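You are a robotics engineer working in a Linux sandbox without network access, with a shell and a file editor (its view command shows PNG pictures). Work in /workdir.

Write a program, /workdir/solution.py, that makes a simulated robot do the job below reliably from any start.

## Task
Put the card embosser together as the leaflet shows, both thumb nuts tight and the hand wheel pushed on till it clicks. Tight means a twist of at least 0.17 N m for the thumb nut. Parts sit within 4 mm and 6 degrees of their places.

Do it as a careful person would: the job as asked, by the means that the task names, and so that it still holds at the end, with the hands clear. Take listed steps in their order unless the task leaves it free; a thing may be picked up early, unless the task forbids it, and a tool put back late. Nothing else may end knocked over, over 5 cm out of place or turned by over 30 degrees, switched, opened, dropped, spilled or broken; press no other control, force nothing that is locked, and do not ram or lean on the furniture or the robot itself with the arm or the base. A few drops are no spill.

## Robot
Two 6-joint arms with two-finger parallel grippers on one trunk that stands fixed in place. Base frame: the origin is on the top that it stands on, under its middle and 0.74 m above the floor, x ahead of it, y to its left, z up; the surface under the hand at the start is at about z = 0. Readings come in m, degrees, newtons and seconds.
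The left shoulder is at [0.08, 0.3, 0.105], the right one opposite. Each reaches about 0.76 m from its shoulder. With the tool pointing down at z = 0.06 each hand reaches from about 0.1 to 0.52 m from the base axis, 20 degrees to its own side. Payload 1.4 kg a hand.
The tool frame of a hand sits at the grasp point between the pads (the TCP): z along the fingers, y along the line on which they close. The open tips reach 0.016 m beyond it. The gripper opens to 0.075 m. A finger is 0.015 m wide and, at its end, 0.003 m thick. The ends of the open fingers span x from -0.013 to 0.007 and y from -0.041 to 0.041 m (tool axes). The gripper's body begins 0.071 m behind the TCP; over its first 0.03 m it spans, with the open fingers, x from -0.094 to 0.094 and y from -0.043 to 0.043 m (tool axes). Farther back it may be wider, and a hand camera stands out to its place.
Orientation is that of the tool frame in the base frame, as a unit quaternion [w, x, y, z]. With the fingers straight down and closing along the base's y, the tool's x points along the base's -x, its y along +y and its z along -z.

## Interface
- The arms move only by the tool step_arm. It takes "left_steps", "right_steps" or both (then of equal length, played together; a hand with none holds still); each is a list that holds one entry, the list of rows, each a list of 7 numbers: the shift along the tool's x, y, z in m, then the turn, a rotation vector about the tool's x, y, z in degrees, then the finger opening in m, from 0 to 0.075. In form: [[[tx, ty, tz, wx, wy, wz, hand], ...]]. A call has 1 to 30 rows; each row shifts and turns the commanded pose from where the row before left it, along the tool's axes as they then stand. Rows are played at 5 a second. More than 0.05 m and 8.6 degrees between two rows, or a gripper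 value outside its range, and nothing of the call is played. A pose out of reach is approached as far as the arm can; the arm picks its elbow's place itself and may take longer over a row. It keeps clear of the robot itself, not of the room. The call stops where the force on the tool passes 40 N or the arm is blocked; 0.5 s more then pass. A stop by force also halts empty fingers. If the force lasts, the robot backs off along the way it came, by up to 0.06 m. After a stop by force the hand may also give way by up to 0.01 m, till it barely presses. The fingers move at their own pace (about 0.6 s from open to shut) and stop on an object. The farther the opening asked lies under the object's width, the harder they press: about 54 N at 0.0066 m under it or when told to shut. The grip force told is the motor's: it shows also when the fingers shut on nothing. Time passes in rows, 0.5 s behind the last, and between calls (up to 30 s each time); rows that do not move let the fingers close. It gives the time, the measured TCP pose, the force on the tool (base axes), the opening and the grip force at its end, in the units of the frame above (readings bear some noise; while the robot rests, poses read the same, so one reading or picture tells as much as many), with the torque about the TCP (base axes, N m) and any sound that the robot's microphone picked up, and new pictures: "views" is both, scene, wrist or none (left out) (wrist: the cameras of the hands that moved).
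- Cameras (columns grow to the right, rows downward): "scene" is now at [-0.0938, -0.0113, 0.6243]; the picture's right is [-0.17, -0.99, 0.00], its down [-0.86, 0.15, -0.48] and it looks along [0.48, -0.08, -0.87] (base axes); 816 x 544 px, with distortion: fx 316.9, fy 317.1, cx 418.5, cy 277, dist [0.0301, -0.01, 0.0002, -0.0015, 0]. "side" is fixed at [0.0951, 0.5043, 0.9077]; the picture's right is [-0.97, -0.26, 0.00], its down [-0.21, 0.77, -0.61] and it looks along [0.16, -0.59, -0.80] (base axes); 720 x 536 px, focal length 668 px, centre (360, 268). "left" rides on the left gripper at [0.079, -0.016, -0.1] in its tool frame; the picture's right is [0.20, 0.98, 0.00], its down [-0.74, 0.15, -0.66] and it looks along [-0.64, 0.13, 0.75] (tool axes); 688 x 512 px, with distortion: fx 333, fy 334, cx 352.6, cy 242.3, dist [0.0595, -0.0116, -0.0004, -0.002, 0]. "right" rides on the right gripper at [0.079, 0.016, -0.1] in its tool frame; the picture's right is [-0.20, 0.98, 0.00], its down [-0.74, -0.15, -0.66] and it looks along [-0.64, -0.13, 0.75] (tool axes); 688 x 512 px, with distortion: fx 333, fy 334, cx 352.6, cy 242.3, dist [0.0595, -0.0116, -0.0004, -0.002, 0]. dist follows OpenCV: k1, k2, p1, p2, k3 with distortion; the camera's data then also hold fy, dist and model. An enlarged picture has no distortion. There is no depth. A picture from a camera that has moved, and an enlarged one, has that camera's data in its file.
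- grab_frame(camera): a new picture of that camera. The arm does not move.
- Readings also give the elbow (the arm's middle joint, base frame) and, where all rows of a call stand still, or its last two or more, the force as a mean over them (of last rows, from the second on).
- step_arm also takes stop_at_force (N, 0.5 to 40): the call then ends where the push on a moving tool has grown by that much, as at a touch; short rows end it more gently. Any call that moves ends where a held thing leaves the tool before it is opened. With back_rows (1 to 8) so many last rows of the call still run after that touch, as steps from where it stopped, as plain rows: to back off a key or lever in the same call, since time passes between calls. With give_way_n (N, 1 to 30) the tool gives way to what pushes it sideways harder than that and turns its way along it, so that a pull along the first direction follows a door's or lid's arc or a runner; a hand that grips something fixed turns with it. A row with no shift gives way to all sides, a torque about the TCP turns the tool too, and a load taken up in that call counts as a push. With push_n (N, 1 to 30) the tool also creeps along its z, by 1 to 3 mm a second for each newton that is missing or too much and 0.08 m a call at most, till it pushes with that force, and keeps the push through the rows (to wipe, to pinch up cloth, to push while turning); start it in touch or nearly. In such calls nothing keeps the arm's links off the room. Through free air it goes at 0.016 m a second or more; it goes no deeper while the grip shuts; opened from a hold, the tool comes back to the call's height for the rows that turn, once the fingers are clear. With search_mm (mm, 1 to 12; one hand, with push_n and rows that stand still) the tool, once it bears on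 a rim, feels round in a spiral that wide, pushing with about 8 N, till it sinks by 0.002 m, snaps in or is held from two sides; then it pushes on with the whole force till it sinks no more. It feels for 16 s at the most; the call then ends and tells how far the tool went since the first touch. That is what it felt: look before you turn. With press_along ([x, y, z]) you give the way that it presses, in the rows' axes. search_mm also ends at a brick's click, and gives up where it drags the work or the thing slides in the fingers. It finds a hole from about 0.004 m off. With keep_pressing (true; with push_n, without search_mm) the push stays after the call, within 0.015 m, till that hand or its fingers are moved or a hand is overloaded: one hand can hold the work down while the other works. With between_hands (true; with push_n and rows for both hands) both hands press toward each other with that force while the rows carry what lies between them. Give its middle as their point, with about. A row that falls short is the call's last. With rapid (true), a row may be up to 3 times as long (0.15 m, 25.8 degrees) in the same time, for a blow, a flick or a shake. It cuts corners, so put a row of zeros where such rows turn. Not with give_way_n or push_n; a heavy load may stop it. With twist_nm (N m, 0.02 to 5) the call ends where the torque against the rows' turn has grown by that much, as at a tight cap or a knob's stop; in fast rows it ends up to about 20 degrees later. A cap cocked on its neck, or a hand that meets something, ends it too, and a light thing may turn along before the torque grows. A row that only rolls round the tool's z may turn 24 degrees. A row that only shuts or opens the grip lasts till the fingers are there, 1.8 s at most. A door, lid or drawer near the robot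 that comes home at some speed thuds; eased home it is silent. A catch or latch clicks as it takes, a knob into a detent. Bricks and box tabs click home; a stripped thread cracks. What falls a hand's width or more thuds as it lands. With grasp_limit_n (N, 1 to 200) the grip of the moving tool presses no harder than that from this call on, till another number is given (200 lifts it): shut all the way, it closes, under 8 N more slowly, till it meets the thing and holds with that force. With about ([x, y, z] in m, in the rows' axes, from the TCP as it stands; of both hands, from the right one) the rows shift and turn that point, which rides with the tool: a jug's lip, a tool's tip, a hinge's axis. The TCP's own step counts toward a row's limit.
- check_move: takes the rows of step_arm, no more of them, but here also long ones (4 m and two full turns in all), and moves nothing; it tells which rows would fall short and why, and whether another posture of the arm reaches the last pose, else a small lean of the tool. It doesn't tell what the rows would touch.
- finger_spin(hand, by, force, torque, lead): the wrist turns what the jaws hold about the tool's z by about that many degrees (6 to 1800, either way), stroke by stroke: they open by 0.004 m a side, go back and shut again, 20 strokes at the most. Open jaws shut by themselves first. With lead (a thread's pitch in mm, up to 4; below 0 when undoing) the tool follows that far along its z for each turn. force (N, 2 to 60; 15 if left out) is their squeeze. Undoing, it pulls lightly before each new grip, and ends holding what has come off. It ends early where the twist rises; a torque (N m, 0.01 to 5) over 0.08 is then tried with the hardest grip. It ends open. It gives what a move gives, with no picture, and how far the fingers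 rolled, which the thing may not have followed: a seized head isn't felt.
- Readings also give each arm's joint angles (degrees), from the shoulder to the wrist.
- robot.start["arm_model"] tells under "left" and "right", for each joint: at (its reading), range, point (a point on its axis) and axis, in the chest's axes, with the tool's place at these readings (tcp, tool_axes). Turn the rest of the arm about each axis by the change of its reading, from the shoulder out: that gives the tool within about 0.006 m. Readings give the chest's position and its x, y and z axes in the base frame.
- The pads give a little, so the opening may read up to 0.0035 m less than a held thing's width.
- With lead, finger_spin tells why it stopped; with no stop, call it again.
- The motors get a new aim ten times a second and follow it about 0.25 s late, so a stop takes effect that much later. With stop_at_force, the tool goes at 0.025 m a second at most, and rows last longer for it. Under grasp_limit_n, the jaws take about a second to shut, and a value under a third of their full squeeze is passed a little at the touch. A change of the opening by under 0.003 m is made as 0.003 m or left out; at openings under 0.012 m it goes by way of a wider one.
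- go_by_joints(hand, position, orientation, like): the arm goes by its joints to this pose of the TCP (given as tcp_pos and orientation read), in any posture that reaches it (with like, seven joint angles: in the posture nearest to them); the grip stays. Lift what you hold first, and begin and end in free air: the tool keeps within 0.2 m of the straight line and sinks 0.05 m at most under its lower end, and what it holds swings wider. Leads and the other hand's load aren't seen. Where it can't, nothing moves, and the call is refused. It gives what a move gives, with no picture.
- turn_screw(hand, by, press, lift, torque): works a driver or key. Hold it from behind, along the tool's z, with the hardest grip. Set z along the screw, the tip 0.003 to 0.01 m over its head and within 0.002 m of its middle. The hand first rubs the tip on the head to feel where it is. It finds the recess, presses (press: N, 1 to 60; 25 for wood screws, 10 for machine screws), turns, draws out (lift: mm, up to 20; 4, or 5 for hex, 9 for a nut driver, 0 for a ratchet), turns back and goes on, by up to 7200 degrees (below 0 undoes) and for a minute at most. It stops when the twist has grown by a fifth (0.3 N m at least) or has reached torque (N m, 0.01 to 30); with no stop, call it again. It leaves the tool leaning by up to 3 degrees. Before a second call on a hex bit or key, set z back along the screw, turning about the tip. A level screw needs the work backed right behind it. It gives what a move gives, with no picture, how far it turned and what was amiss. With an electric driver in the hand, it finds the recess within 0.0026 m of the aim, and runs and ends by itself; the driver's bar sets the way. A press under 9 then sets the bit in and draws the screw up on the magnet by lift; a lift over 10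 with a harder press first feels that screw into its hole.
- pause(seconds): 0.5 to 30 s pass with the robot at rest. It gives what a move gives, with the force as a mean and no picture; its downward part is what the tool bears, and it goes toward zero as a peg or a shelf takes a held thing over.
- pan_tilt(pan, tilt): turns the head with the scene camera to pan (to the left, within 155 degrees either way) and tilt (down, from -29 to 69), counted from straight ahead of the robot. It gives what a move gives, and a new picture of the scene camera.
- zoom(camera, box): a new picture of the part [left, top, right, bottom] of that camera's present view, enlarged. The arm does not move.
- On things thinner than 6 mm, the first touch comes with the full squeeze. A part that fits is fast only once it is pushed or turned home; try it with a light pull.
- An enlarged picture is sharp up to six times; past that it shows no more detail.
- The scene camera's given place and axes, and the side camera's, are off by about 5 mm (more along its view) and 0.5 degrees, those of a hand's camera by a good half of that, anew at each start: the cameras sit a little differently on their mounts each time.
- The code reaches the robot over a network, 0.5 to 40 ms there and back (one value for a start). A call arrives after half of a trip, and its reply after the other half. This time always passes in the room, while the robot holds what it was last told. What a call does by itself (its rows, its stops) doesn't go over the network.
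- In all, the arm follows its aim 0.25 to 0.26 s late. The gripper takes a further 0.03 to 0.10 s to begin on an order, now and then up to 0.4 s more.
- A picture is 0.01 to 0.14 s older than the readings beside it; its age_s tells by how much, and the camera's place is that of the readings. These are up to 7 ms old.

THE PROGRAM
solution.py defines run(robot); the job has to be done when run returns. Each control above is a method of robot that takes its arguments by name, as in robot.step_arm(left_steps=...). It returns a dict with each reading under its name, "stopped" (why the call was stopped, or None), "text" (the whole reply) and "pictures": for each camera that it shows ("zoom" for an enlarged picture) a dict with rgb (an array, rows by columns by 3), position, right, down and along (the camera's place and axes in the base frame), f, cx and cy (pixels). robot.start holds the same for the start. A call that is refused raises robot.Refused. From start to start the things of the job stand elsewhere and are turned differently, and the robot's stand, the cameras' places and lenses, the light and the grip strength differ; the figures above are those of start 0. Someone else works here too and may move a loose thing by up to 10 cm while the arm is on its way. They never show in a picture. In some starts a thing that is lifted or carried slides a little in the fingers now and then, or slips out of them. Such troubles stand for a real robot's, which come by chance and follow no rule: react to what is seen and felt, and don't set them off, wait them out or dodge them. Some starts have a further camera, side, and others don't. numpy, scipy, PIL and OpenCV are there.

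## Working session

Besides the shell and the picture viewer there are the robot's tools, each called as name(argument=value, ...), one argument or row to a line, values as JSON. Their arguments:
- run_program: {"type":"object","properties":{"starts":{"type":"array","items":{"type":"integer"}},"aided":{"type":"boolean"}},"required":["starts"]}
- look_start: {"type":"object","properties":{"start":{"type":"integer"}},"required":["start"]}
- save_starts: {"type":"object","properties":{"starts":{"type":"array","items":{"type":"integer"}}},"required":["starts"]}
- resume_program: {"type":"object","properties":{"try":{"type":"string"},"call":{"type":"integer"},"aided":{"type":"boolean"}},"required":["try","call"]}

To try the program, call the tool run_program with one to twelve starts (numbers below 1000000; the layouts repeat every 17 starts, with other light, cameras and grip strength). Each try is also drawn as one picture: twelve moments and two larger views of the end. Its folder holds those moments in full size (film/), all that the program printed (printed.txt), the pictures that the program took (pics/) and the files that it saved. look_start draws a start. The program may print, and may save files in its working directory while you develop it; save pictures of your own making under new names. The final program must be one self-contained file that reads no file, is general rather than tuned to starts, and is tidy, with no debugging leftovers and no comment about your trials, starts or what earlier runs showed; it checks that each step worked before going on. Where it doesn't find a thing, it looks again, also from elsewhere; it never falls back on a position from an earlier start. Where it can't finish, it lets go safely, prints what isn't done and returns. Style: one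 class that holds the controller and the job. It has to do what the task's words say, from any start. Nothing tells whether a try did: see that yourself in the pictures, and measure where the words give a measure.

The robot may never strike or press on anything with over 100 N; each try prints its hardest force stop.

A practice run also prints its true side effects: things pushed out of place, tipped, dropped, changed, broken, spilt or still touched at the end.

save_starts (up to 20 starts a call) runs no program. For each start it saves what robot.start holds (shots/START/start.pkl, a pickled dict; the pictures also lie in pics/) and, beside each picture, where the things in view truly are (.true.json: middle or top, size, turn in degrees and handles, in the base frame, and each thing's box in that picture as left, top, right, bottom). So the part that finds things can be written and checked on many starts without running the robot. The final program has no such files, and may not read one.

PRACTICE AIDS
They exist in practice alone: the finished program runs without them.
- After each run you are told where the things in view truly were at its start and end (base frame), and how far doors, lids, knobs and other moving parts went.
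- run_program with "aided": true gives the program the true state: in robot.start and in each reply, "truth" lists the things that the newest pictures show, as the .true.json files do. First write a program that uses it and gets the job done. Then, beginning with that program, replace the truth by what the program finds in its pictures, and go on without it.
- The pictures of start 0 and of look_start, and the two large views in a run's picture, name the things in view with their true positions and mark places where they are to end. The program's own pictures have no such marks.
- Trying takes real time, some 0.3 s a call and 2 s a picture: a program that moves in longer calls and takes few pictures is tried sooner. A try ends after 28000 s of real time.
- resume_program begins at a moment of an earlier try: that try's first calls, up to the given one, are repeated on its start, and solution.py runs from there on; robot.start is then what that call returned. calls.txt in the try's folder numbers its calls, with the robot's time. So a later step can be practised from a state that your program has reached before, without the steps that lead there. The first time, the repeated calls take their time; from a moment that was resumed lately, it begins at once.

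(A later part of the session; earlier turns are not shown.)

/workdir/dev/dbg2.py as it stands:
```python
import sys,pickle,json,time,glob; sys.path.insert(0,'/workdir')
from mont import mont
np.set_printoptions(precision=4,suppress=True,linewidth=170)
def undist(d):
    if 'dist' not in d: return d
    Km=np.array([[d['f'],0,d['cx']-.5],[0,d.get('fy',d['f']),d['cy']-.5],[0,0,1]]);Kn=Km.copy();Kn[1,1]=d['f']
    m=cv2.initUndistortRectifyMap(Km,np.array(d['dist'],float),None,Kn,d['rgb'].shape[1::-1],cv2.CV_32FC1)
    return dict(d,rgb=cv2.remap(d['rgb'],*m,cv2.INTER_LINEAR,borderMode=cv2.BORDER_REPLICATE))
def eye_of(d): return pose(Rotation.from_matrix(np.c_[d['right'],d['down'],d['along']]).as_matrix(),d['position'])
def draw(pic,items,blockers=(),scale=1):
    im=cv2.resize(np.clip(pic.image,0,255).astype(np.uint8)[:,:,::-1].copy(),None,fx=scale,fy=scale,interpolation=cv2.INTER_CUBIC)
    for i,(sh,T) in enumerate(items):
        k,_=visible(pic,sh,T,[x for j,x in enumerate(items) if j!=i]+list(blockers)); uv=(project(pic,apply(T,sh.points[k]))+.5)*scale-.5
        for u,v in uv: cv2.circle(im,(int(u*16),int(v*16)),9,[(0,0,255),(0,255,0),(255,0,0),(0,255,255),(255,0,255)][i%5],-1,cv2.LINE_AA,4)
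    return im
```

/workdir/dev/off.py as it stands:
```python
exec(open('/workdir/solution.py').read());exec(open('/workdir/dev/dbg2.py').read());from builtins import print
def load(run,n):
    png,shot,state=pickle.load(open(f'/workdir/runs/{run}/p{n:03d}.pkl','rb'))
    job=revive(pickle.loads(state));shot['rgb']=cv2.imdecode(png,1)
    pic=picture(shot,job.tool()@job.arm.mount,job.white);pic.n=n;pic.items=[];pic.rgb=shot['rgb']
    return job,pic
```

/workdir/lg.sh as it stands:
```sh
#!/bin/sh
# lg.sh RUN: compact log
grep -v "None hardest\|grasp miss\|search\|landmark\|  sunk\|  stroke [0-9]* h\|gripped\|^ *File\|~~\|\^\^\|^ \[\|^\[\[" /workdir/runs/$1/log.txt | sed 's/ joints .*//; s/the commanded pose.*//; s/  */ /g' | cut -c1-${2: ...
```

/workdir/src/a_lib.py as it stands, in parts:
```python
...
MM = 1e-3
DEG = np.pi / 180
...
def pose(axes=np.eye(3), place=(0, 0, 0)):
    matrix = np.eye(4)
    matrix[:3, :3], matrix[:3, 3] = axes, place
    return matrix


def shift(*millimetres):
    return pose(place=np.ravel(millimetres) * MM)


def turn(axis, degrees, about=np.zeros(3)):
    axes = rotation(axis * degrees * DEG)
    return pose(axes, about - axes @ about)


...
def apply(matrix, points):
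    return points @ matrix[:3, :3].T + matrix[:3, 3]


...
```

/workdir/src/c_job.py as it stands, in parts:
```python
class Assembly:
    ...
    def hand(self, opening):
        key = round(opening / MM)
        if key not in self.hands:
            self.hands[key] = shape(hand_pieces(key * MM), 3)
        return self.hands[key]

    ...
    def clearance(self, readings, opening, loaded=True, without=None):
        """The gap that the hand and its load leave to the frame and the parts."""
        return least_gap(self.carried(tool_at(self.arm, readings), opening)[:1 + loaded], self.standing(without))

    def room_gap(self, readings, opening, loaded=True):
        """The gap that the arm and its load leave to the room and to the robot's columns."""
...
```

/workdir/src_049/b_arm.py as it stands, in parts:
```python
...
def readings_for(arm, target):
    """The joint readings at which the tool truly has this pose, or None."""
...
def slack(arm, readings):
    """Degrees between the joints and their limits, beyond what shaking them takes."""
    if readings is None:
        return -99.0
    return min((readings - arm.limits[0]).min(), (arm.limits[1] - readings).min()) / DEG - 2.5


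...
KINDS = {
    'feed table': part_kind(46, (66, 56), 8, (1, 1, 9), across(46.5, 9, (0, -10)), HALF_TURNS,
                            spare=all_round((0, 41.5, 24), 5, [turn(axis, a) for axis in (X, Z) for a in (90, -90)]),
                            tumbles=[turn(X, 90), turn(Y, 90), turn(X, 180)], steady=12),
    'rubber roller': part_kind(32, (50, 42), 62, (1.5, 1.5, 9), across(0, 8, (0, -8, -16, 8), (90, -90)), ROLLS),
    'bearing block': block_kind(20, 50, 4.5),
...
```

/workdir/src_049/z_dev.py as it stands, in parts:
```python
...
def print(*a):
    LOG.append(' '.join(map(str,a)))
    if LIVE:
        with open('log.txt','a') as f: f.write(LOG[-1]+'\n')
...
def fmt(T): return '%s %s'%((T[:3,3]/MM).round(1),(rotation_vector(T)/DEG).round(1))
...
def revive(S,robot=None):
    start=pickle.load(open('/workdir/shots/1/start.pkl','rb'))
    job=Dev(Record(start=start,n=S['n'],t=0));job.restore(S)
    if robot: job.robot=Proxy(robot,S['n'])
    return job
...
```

View /workdir/v/a.png

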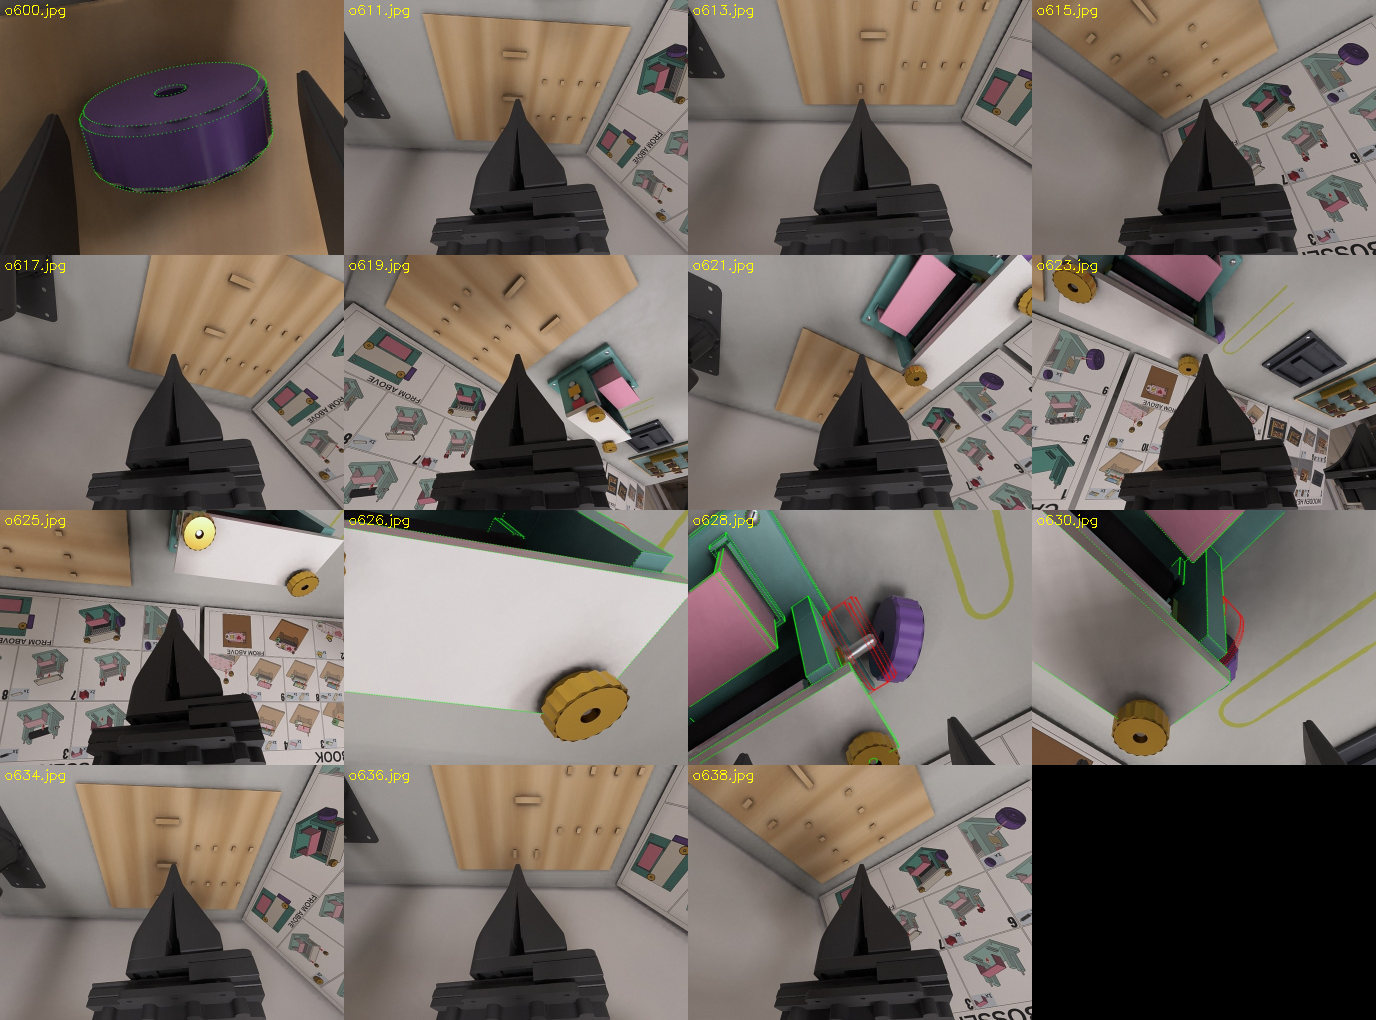

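```bash
cd /workdir && cat > dev/t70.py <<'E'
exec(open('off.py').read())
S=pickle.load(open('/workdir/runs/049_start124/s164.pkl','rb'));j=revive(S)
p=[q for q in j.parts if q.kind=='bearing block' and q.fitted is None][0]
print(fmt(p.pose),fmt(j.site),fmt(j.frame.pose))
kind=KINDS[p.kind]
rows=[]
for gi,grip in enumerate([*kind.grips,*kind.spare]):
  for ti,tw in enumerate(kind.twins):
    tool=p.pose@tw@grip.tool
    if tool[2,2]>-np.cos(53*DEG): continue
    out=[]
    for op in (0.038,0.028):
        tools=[shift(0,0,u)@tool for u in (0,14,30)]
        low=apply(tools[0],j.hand(op).probes)[:,2].min()
        rs=[readings_for(j.arm,t) for t in tools]
        sl=min(slack(j.arm,r) for r in rs)
        if sl<-20: out.append((sl,-99,-99,low));continue
        out.append((sl,min(j.room_gap(r,op,False) for r in rs)/MM/2,min(j.clearance(r,op,False,p) for r in rs)/MM,low/MM))
    rows.append((min(out[0][:3]),gi,ti,np.round(out,1).tolist(),fmt(tool@turn(Y,180))))
rows.sort(key=lambda r:-r[0])
for r in rows[:25]: print(r)
E
cd dev && python3 t70.py
```

```text
[230.1 -59.6  -4.1] [  -0.7   -1.8 -129.9] [334.5 -14.7  -0. ] [ 0.   0.  -0.1] [333.9 -15.8  -0.7] [-0.3  0.2 -0.2]
(np.float64(-1.5624913070913757), 204, 2, [[2.8, -0.1, -1.6, -0.3], [2.8, -0.1, 1.2, -0.2]], '[223.1 -53.2  16.6] [-15.3 -39.  -37.8]')
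(np.float64(-1.5624913070914244), 200, 0, [[2.8, -0.1, -1.6, -0.3], [2.8, -0.1, 1.2, -0.2]], '[223.1 -53.2  16.6] [-15.3 -39.  -37.8]')
(np.float64(-1.9864802901912455), 222, 2, [[-2.0, -0.3, -1.1, -0.6], [-2.0, -0.2, 1.5, -0.5]], '[222.4 -52.6  15.7] [-17.  -43.8 -37.2]')
(np.float64(-1.9864802901912966), 220, 0, [[-2.0, -0.3, -1.1, -0.6], [-2.0, -0.2, 1.5, -0.5]], '[222.4 -52.6  15.7] [-17.  -43.8 -37.2]')
(np.float64(-1.994592561424896), 179, 3, [[15.8, 0.5, -2.0, 1.0], [15.8, 0.6, 0.8, 1.1]], '[223.8 -53.8  17.3] [-43.3  17.2 134.6]')
(np.float64(-1.9945925614253124), 183, 1, [[15.8, 0.5, -2.0, 1.0], [15.8, 0.6, 0.8, 1.1]], '[223.8 -53.8  17.3] [-43.3  17.2 134.6]')
(np.float64(-2.02546042358525), 180, 2, [[7.3, 0.1, -2.0, 0.1], [7.3, 0.1, 0.8, 0.2]], '[223.8 -53.8  17.3] [-13.6 -34.2 -38.2]')
(np.float64(-2.0254604235852534), 176, 0, [[7.3, 0.1, -2.0, 0.1], [7.3, 0.1, 0.8, 0.2]], '[223.8 -53.8  17.3] [-13.6 -34.2 -38.2]')
(np.float64(-2.1658292155704166), 155, 3, [[17.9, 0.7, -2.2, 1.3], [17.9, 0.7, 0.5, 1.4]], '[224.6 -54.4  18. ] [-37.3  15.  136.1]')
(np.float64(-2.1658292155704584), 159, 1, [[17.9, 0.7, -2.2, 1.3], [17.9, 0.7, 0.5, 1.4]], '[224.6 -54.4  18. ] [-37.3  15.  136.1]')
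(np.float64(-2.4309436102387947), 156, 2, [[11.5, 0.3, -2.4, 0.6], [11.5, 0.4, -0.6, 0.7]], '[224.6 -54.4  18. ] [-11.9 -29.4 -38.6]')
(np.float64(-2.4309436102388675), 152, 0, [[11.5, 0.3, -2.4, 0.6], [11.5, 0.4, -0.6, 0.7]], '[224.6 -54.4  18. ] [-11.9 -29.4 -38.6]')
(np.float64(-2.569635956901073), 8, 1, [[34.5, 1.8, -2.6, 3.6], [34.5, 1.9, -0.9, 3.7]], '[226.5 -63.2  21.2] [ 11.6 -27.5  49.3]')
(np.float64(-2.5947041420958556), 131, 3, [[19.8, 0.9, -2.6, 1.7], [19.8, 0.9, 0.3, 1.8]], '[225.5 -55.1  18.6] [-31.3  12.9 137.3]')
(np.float64(-2.5947041420958974), 135, 1, [[19.8, 0.9, -2.6, 1.7], [19.8, 0.9, 0.3, 1.8]], '[225.5 -55.1  18.6] [-31.3  12.9 137.3]')
(np.float64(-3.048789772929092), 107, 3, [[21.4, 1.1, -3.0, 2.1], [21.4, 1.1, 0.1, 2.2]], '[226.3 -55.9  19.1] [-25.2  10.7 138.3]')
(np.float64(-3.0487897729294526), 111, 1, [[21.4, 1.1, -3.0, 2.1], [21.4, 1.1, 0.1, 2.2]], '[226.3 -55.9  19.1] [-25.2  10.7 138.3]')
(np.float64(-3.192797125335045), 83, 3, [[22.7, 1.3, -3.2, 2.5], [22.7, 1.3, -0.0, 2.6]], '[227.2 -56.6  19.5] [-19.2   8.5 139.1]')
(np.float64(-3.1927971253352116), 87, 1, [[22.7, 1.3, -3.2, 2.5], [22.7, 1.3, -0.0, 2.6]], '[227.2 -56.6  19.5] [-19.2   8.5 139.1]')
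(np.float64(-3.230407289762094), 192, 1, [[23.1, -2.1, -3.2, -0.1], [23.1, -2.1, -0.3, -0.0]], '[224.2 -66.   16.9] [ 16.  -36.8  48.5]')
(np.float64(-3.230407289762427), 196, 2, [[23.1, -2.1, -3.2, -0.1], [23.1, -2.1, -0.3, -0.0]], '[224.2 -66.   16.9] [ 16.  -36.8  48.5]')
(np.float64(-3.2972493859604324), 59, 3, [[23.8, 1.5, -3.3, 2.9], [23.8, 1.5, -0.1, 3.0]], '[228.2 -57.4  19.8] [-13.1   6.3 139.7]')
(np.float64(-3.2972493859605154), 63, 1, [[23.8, 1.5, -3.3, 2.9], [23.8, 1.5, -0.1, 3.0]], '[228.2 -57.4  19.8] [-13.1   6.3 139.7]')
(np.float64(-3.299846721892527), 172, 2, [[28.4, 0.2, -3.3, 0.3], [28.4, 0.2, -0.5, 0.4]], '[224.8 -65.3  17.6] [ 13.8 -32.2  48.9]')
(np.float64(-3.299846721892638), 168, 1, [[28.4, 0.2, -3.3, 0.3], [28.4, 0.2, -0.5, 0.4]], '[224.8 -65.3  17.6] [ 13.8 -32.2  48.9]')
```

```bash
cd /workdir && ./lg.sh 049_start113 200 | sed -n '/== call .* bearing/,/== call .* fluted/p' | uniq -c | cut -c1-200 | head -120
```

```text
      1 == call 72 t 180 real 255 bearing block
      1  plan bearing block ease 3.6 [-1.9 0. 26.5] [ 0. -10. 0.] [ 239.5 -306.7 1.2] [ -0. 0. -10.6]
      1  line up 87 height 3.0 off [ 0.05 -0.08 0.48]
      1  seen in 3.8
      1  down 3.9 [0.1, 0.4, -0.3]
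      1  seen down 2.3
      1  placed 97 ('0.95 0.49', '[ 0.6 -0.5 0. ] [-0.6 0.6 0.4]')
      1 == call 97 t 233 real 285 bearing block
      1  plan bearing block ease 1.7 [-1.9 0. 26.5] [ 0. -10. 0.] [ 231.8 -351.4 2.2] [ -0. 0. -11.2]
      1 Trouble: the fingers don't get to the bearing block.
      1 == call 110 t 268 real 299 bearing block
      1  plan bearing block ease 0.7 [-1.9 0. 26.5] [ 0. -10. 0.] [ 234.2 -353.9 1.3] [-0.4 -0.3 -8. ]
      1  stage 2.4 ('[ 233.1 -353.6 27.9] [-0.8 -5.2 -7.9]', '[219.3 -99.5 -0.4] [ 0. 0. -0.2]', '[218.3 -99.5 26.3] [-0. -5. -0.2]')
      1 Trouble: the fingers don't get to the bearing block.
      1 == call 127 t 314 real 329 bearing block
      1  plan bearing block ease -0.5 [-1.9 0. 26.5] [ 0. -10. 0.] [ 234.6 -353. 1.5] [ -0.5 0.6 172. ]
      1  stage 1.1 ('[ 233.5 -352.7 28.1] [-0.7 -5.4 -7.9]', '[219.3 -99.5 -0.4] [ 0. 0. -0.2]', '[218.3 -99.5 26.3] [-0. -5. -0.2]')
      1 Trouble: the fingers don't get to the bearing block.
      1 == call 144 t 361 real 363 bearing block
      1  plan bearing block ease -1.4 [-1.9 0. 26.5] [ 0. -10. 0.] [ 235.2 -353.2 0.8] [ -0.5 0.6 171.9]
      1  stage 3.6 ('[ 235.1 -353. 25. ] [-0.6 0. 81.9]', '[219.3 -99.5 -0.4] [ 0. 0. -0.2]', '[219.3 -99.5 23.8] [ 0. -0. 89.8]')
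      1 == call 172 t 422 real 404 bearing block
      1  plan bearing block ease 3.6 [-1.9 0. 26.5] [ 0. -10. 0.] [ 221.5 -100.4 -0.7] [0. 0.3 0.5]
      1  line up 189 height 4.3 off [4.37 4.61 0.37]
      1  line up 191 height 3.1 off [4.31 3.56 0.22]
      1  line up 193 height 3.7 off [4.06 4.4 0.21]
      1  line up 195 height 4.5 off [4.12 4.92 0.24]
      1  line up 197 height 1.5 off [4.08 3.58 0.13]
      1  line up 199 height 0.1 off [3.65 4.03 0.1 ]
      1  line up 201 height -0.1 off [ 5.51 3.18 -0.08]
      1  line up 203 height 5.9 off [4.21 4.71 0.31]
      1  line up 205 height 1.0 off [4.69 4.31 0.08]
      1  line up 207 height -0.2 off [ 2.98 3.02 -0.15]
      1  shaken 1.2 in 1.3
      1  shaken 1.7 in 1.4
      1  seen in 0.2
      1  line up 217 height 1.4 off [3.47 5.1 0.09]
      1  line up 219 height 2.1 off [4.69 3.12 0.19]
      1  line up 221 height 0.3 off [4.37 4.75 0.07]
      1  line up 223 height 1.5 off [3.71 3.74 0.1 ]
      1  line up 225 height -0.0 off [ 3.88 3.68 -0.05]
      1  line up 227 height -0.1 off [ 3.01 2.04 -0.08]
      1  line up 229 height 1.2 off [3.76 3.65 0.11]
      1  line up 231 height 5.0 off [3.79 4.94 0.31]
      1  line up 233 height 0.6 off [5.24 3.94 0.06]
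      1  line up 235 height 3.2 off [3.87 4.22 0.25]
      1  shaken 1.2 in 1.3
      1  shaken 1.7 in 1.7
      1  seen in 0.3
      1  line up 245 height 1.4 off [4.9 2.61 0.15]
      1  line up 247 height 2.1 off [3.76 3.05 0.16]
      1  line up 249 height -0.4 off [ 2.74 5.45 -0.12]
      1  line up 251 height 1.7 off [4.88 3.47 0.15]
      1  line up 253 height 2.3 off [3.4 4.96 0.14]
      1  line up 255 height 2.8 off [4.03 3.76 0.22]
      1  line up 257 height 4.1 off [4.17 2.89 0.28]
      1  line up 259 height 6.6 off [4.35 4.79 0.36]
      1  line up 261 height 6.6 off [4.56 4.51 0.33]
      1  line up 263 height 1.8 off [3.77 3.14 0.19]
      1  shaken 1.2 in 1.4
      1  shaken 1.7 in 1.6
      1  seen in 0.4
      1  line up 273 height -0.1 off [ 3.86 3.03 -0.06]
      1  line up 275 height 2.2 off [3.66 4.37 0.17]
      1  line up 277 height 0.6 off [3.57 4.14 0.08]
      1  line up 279 height 5.8 off [4.62 4.58 0.28]
      1  line up 281 height 2.2 off [5.78 3.03 0.19]
      1  line up 283 height 3.9 off [4.19 4.06 0.28]
      1  line up 285 height -0.3 off [ 4.05 4.01 -0.09]
      1  line up 287 height 4.5 off [4.29 4.6 0.25]
      1  line up 289 height 5.4 off [4.94 3.99 0.29]
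      1  line up 291 height 3.4 off [3.86 5.18 0.22]
      1  shaken 1.2 in 0.9
      1  shaken 1.7 in 0.8
      1  seen in 0.3
      1  line up 301 height 0.4 off [4.15 4.24 0.08]
      1  line up 303 height 2.3 off [4.26 3.42 0.2 ]
      1  line up 305 height -0.3 off [ 3.53 3.73 -0.1 ]
      1  line up 307 height 3.8 off [3.27 4.86 0.24]
      1  line up 309 height 3.4 off [5.65 3.88 0.23]
      1  line up 311 height -0.3 off [ 2.99 4.54 -0.18]
      1  line up 313 height 4.0 off [4.61 3.6 0.26]
      1  line up 315 height 2.4 off [4.41 3.84 0.17]
      1  line up 317 height 6.0 off [4.59 4.55 0.27]
      1  line up 319 height 2.7 off [4.28 4.77 0.23]
      1  shaken 1.2 in 1.2
      1  shaken 1.7 in 1.0
      1  seen in 0.2
      1 Trouble: the bearing block won't go in.
      1  ! 327 step_arm stopped in row 4 (right hand): the force on the tool passed its limit at 45 N (the readings are from after the stop); 
      1 Trouble: the arm has run into something.
      1  moored [-0.01 -0.12 0.33 -0.04 0.1 -0.01]
      1 == call 340 t 900 real 698 bearing block
      1  see 352 bearing block NONE
      1  plan bearing block ease 2.1 [-1.9 0. 26.5] [ 0. -10. 0.] [ 223.7 -101.4 14.8] [ -0.7 -179.5 1.4]
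      1  line up 369 height 4.1 off [-1.09 1.29 0.24]
      1  line up 371 height 1.3 off [-0.14 0.48 0.42]
      1  line up 373 height 2.8 off [-0.89 -1.5 0.35]
      1  line up 375 height 9.8 off [0.27 0.98 0.46]
      1  line up 377 height 5.4 off [0.18 0.39 0.28]
      1  seen in 5.0
      1  down 1.7 [-0.9, 0.0, -0.7]
      1  seen down 0.9
      1  placed 386 ('1.00 0.44', '[ 0.8 -1. -0. ] [-2.3 0.4 0.4]')
      1 == call 386 t 1019 real 784 fluted roller
```

```bash
cd /workdir && sed -n '/== call 97/,/line up 197/p' runs/049_start113/log.txt | grep -v "search\|None hardest" | cut -c1-220; ls runs/049_start113/o1[0-9][0-9].jpg | sed 's#.*/##' | tr '\n' ' '
```

```text
== call 97 t 233 real 285 bearing block
  plan bearing block ease 1.7 [-1.9  0.  26.5] [  0. -10.   0.] [ 231.8 -351.4    2.2] [ -0.    0.  -11.2]
  grasp miss [ 1.1 -1.5 -4.5] [-0.1  0.5  0.5]
  grasp miss [-1.5 -0.3 -2.1] [ 0.5  0.1 -0.3]
  grasp miss [-0.9 -0.6 -3.2] [0.7 0.6 0.2]
  grasp miss [-3.2  0.  -2.2] [ 0.6 -0.2  0.2]
Trouble: the fingers don't get to the bearing block.
== call 110 t 268 real 299 bearing block
  plan bearing block ease 0.7 [-1.9  0.  26.5] [  0. -10.   0.] [ 234.2 -353.9    1.3] [-0.4 -0.3 -8. ]
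  stage 2.4 ('[ 233.1 -353.6   27.9] [-0.8 -5.2 -7.9]', '[219.3 -99.5  -0.4] [ 0.   0.  -0.2]', '[218.3 -99.5  26.3] [-0.  -5.  -0.2]')
  grasp miss [-1.7 -1.7 -6.1] [ 0.4  0.  -0.4]
  grasp miss [-1.  -1.9 -0.4] [0.4 0.2 0.3]
  grasp miss [-0.9 -1.4 -2.8] [ 0.4 -0.2  0.2]
  grasp miss [-2.4 -1.4 -2.3] [ 0.4 -0.1  0.2]
Trouble: the fingers don't get to the bearing block.
== call 127 t 314 real 329 bearing block
  plan bearing block ease -0.5 [-1.9  0.  26.5] [  0. -10.   0.] [ 234.6 -353.     1.5] [ -0.5   0.6 172. ]
  stage 1.1 ('[ 233.5 -352.7   28.1] [-0.7 -5.4 -7.9]', '[219.3 -99.5  -0.4] [ 0.   0.  -0.2]', '[218.3 -99.5  26.3] [-0.  -5.  -0.2]')
  grasp miss [-0.5 -1.3 -4.6] [0.4 0.  0.5]
  grasp miss [-1.4 -1.3 -1.1] [ 0.3 -0.3  0.3]
  grasp miss [-1.7 -1.2 -1.6] [ 0.3 -0.2  0.3]
  grasp miss [-1.7 -2.  -1.8] [ 0.4 -0.1 -0. ]
Trouble: the fingers don't get to the bearing block.
== call 144 t 361 real 363 bearing block
  plan bearing block ease -1.4 [-1.9  0.  26.5] [  0. -10.   0.] [ 235.2 -353.2    0.8] [ -0.5   0.6 171.9]
  stage 3.6 ('[ 235.1 -353.    25. ] [-0.6  0.  81.9]', '[219.3 -99.5  -0.4] [ 0.   0.  -0.2]', '[219.3 -99.5  23.8] [ 0.  -0.  89.8]')
  grasp miss [ 1.1 -0.3 -3.1] [-0.7 -0.2 -0.2]
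  grasp miss [-0.9 -2.3 -1.7] [ 0.1 -0.1 -0.1]
  grasp miss [ 0.4 -1.7 -2.3] [0.2 0.1 0.1]
  grasp miss [ 0.3 -1.  -1.9] [0.2 0.  0.2]
  gripped 0.021 52.8
== call 172 t 422 real 404 bearing block
  plan bearing block ease 3.6 [-1.9  0.  26.5] [  0. -10.   0.] [ 221.5 -100.4   -0.7] [0.  0.3 0.5]
  grasp miss [-4.5 -3.6 -2.6] [-0.2  1.5 -0.9]
  grasp miss [-3.5 -3.8  1.5] [-0.1  1.4 -0.3]
  grasp miss [-2.3  0.6  0.6] [ 0.1  0.8 -0.2]
  gripped 0.0185 39.9
  line up 189 height 4.3 off [4.37 4.61 0.37] joints [-0.08  2.6  -4.12  2.05 -0.15 -0.16] grip [ 4.4 -0.2 26.4] [   0.2 -168.9    0.3]
  line up 191 height 3.1 off [4.31 3.56 0.22] joints [ 0.01  2.78 -4.21  2.02 -0.1  -0.11] grip [ 4.4 -0.2 26.4] [   0.  -169.     0.2]
  line up 193 height 3.7 off [4.06 4.4  0.21] joints [ 0.02  2.72 -4.22  2.12  0.07  0.1 ] grip [ 4.4 -0.2 26.4] [   0.1 -169.1    0.3]
  line up 195 height 4.5 off [4.12 4.92 0.24] joints [ 0.04  2.37 -3.74  1.65  0.03  0.12] grip [ 4.4 -0.2 26.4] [   0.2 -169.     0.3]
  line up 197 height 1.5 off [4.08 3.58 0.13] joints [ 0.02  2.86 -4.07  2.05  0.04  0.19] grip [ 4.3 -0.2 26.5] [  -0.1 -169.2    0.3]
o102.jpg o104.jpg o106.jpg o108.jpg o113.jpg o114.jpg o116.jpg o119.jpg o121.jpg o123.jpg o125.jpg o130.jpg o131.jpg o133.jpg o136.jpg o138.jpg o140.jpg o142.jpg o147.jpg o148.jpg o150.jpg o153.jpg o155.jpg o157.jpg o159.jpg o163.jpg o172.jpg o174.jpg o177.jpg o179.jpg o181.jpg o186.jpg o189.jpg o191.jpg o193.jpg o195.jpg o197.jpg o199.jpg 
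```

```bash
cd /workdir && sed -n '/== call 72/,/line up 191/p' runs/049_start113/log.txt | grep  "  ! " | cut -c1-260; sed -n '95,112p;158,190p' runs/049_start113/calls.txt | cut -c1-200; grep -n "line up" runs/049_start113/log.txt | cut -c1-140 | head -8
```

```text
95 229.8 s step_arm
96 232.6 s step_arm
97 232.6 s zoom
98 237.0 s step_arm
99 237.0 s zoom
100 238.4 s step_arm
101 239.8 s step_arm
102 239.8 s zoom
103 246.5 s step_arm
104 246.5 s zoom
105 253.1 s step_arm
106 253.2 s zoom
107 259.8 s step_arm
108 259.9 s zoom
109 266.5 s step_arm
110 268.3 s step_arm
111 269.4 s step_arm
112 273.6 s step_arm
158 400.3 s step_arm
159 400.4 s zoom
160 401.6 s step_arm
161 403.1 s step_arm
162 407.0 s step_arm
163 407.0 s zoom
164 408.3 s step_arm
165 414.8 s step_arm
166 416.0 s step_arm
167 417.1 s step_arm
168 418.2 s step_arm
169 419.0 s step_arm
170 420.1 s step_arm
171 421.9 s step_arm
172 421.9 s zoom
173 427.3 s step_arm
174 427.4 s zoom
175 430.0 s step_arm
176 431.4 s step_arm
177 431.4 s zoom
178 438.0 s step_arm
179 438.1 s zoom
180 444.7 s step_arm
181 444.7 s zoom
182 446.0 s step_arm
183 447.5 s step_arm
184 450.7 s step_arm
185 457.3 s step_arm
186 457.3 s zoom
187 458.7 s step_arm
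188 465.3 s step_arm
189 465.3 s zoom
190 472.3 s step_arm
29:  line up 36 height 3.4 off [ 0.62 -0.26  0.24] joints [-0.03  0.12  0.02  0.01  0.08 -0.12] grip [ 7.  -0.  51.3] [ 121.8 -122.3  -10.5]
45:  line up 61 height -1.0 off [ 0.75 -0.45 -0.14] joints [-0.14  0.82 -0.02 -0.03 -0.    0.01] grip [ 0.4 -0.3  7.1] [ 119.5 -119.2  -15.4
56:  line up 87 height 3.0 off [ 0.05 -0.08  0.48] joints [-0.05  0.32 -0.07  0.08 -0.09  0.23] grip [ 2.1 -0.2 25.8] [   0.5 -168.7   -0.3]
106:  line up 189 height 4.3 off [4.37 4.61 0.37] joints [-0.08  2.6  -4.12  2.05 -0.15 -0.16] grip [ 4.4 -0.2 26.4] [   0.2 -168.9    0.3]
107:  line up 191 height 3.1 off [4.31 3.56 0.22] joints [ 0.01  2.78 -4.21  2.02 -0.1  -0.11] grip [ 4.4 -0.2 26.4] [   0.  -169.     0.2]
108:  line up 193 height 3.7 off [4.06 4.4  0.21] joints [ 0.02  2.72 -4.22  2.12  0.07  0.1 ] grip [ 4.4 -0.2 26.4] [   0.1 -169.1    0.3]
109:  line up 195 height 4.5 off [4.12 4.92 0.24] joints [ 0.04  2.37 -3.74  1.65  0.03  0.12] grip [ 4.4 -0.2 26.4] [   0.2 -169.     0.3]
110:  line up 197 height 1.5 off [4.08 3.58 0.13] joints [ 0.02  2.86 -4.07  2.05  0.04  0.19] grip [ 4.3 -0.2 26.5] [  -0.1 -169.2    0.3]
```

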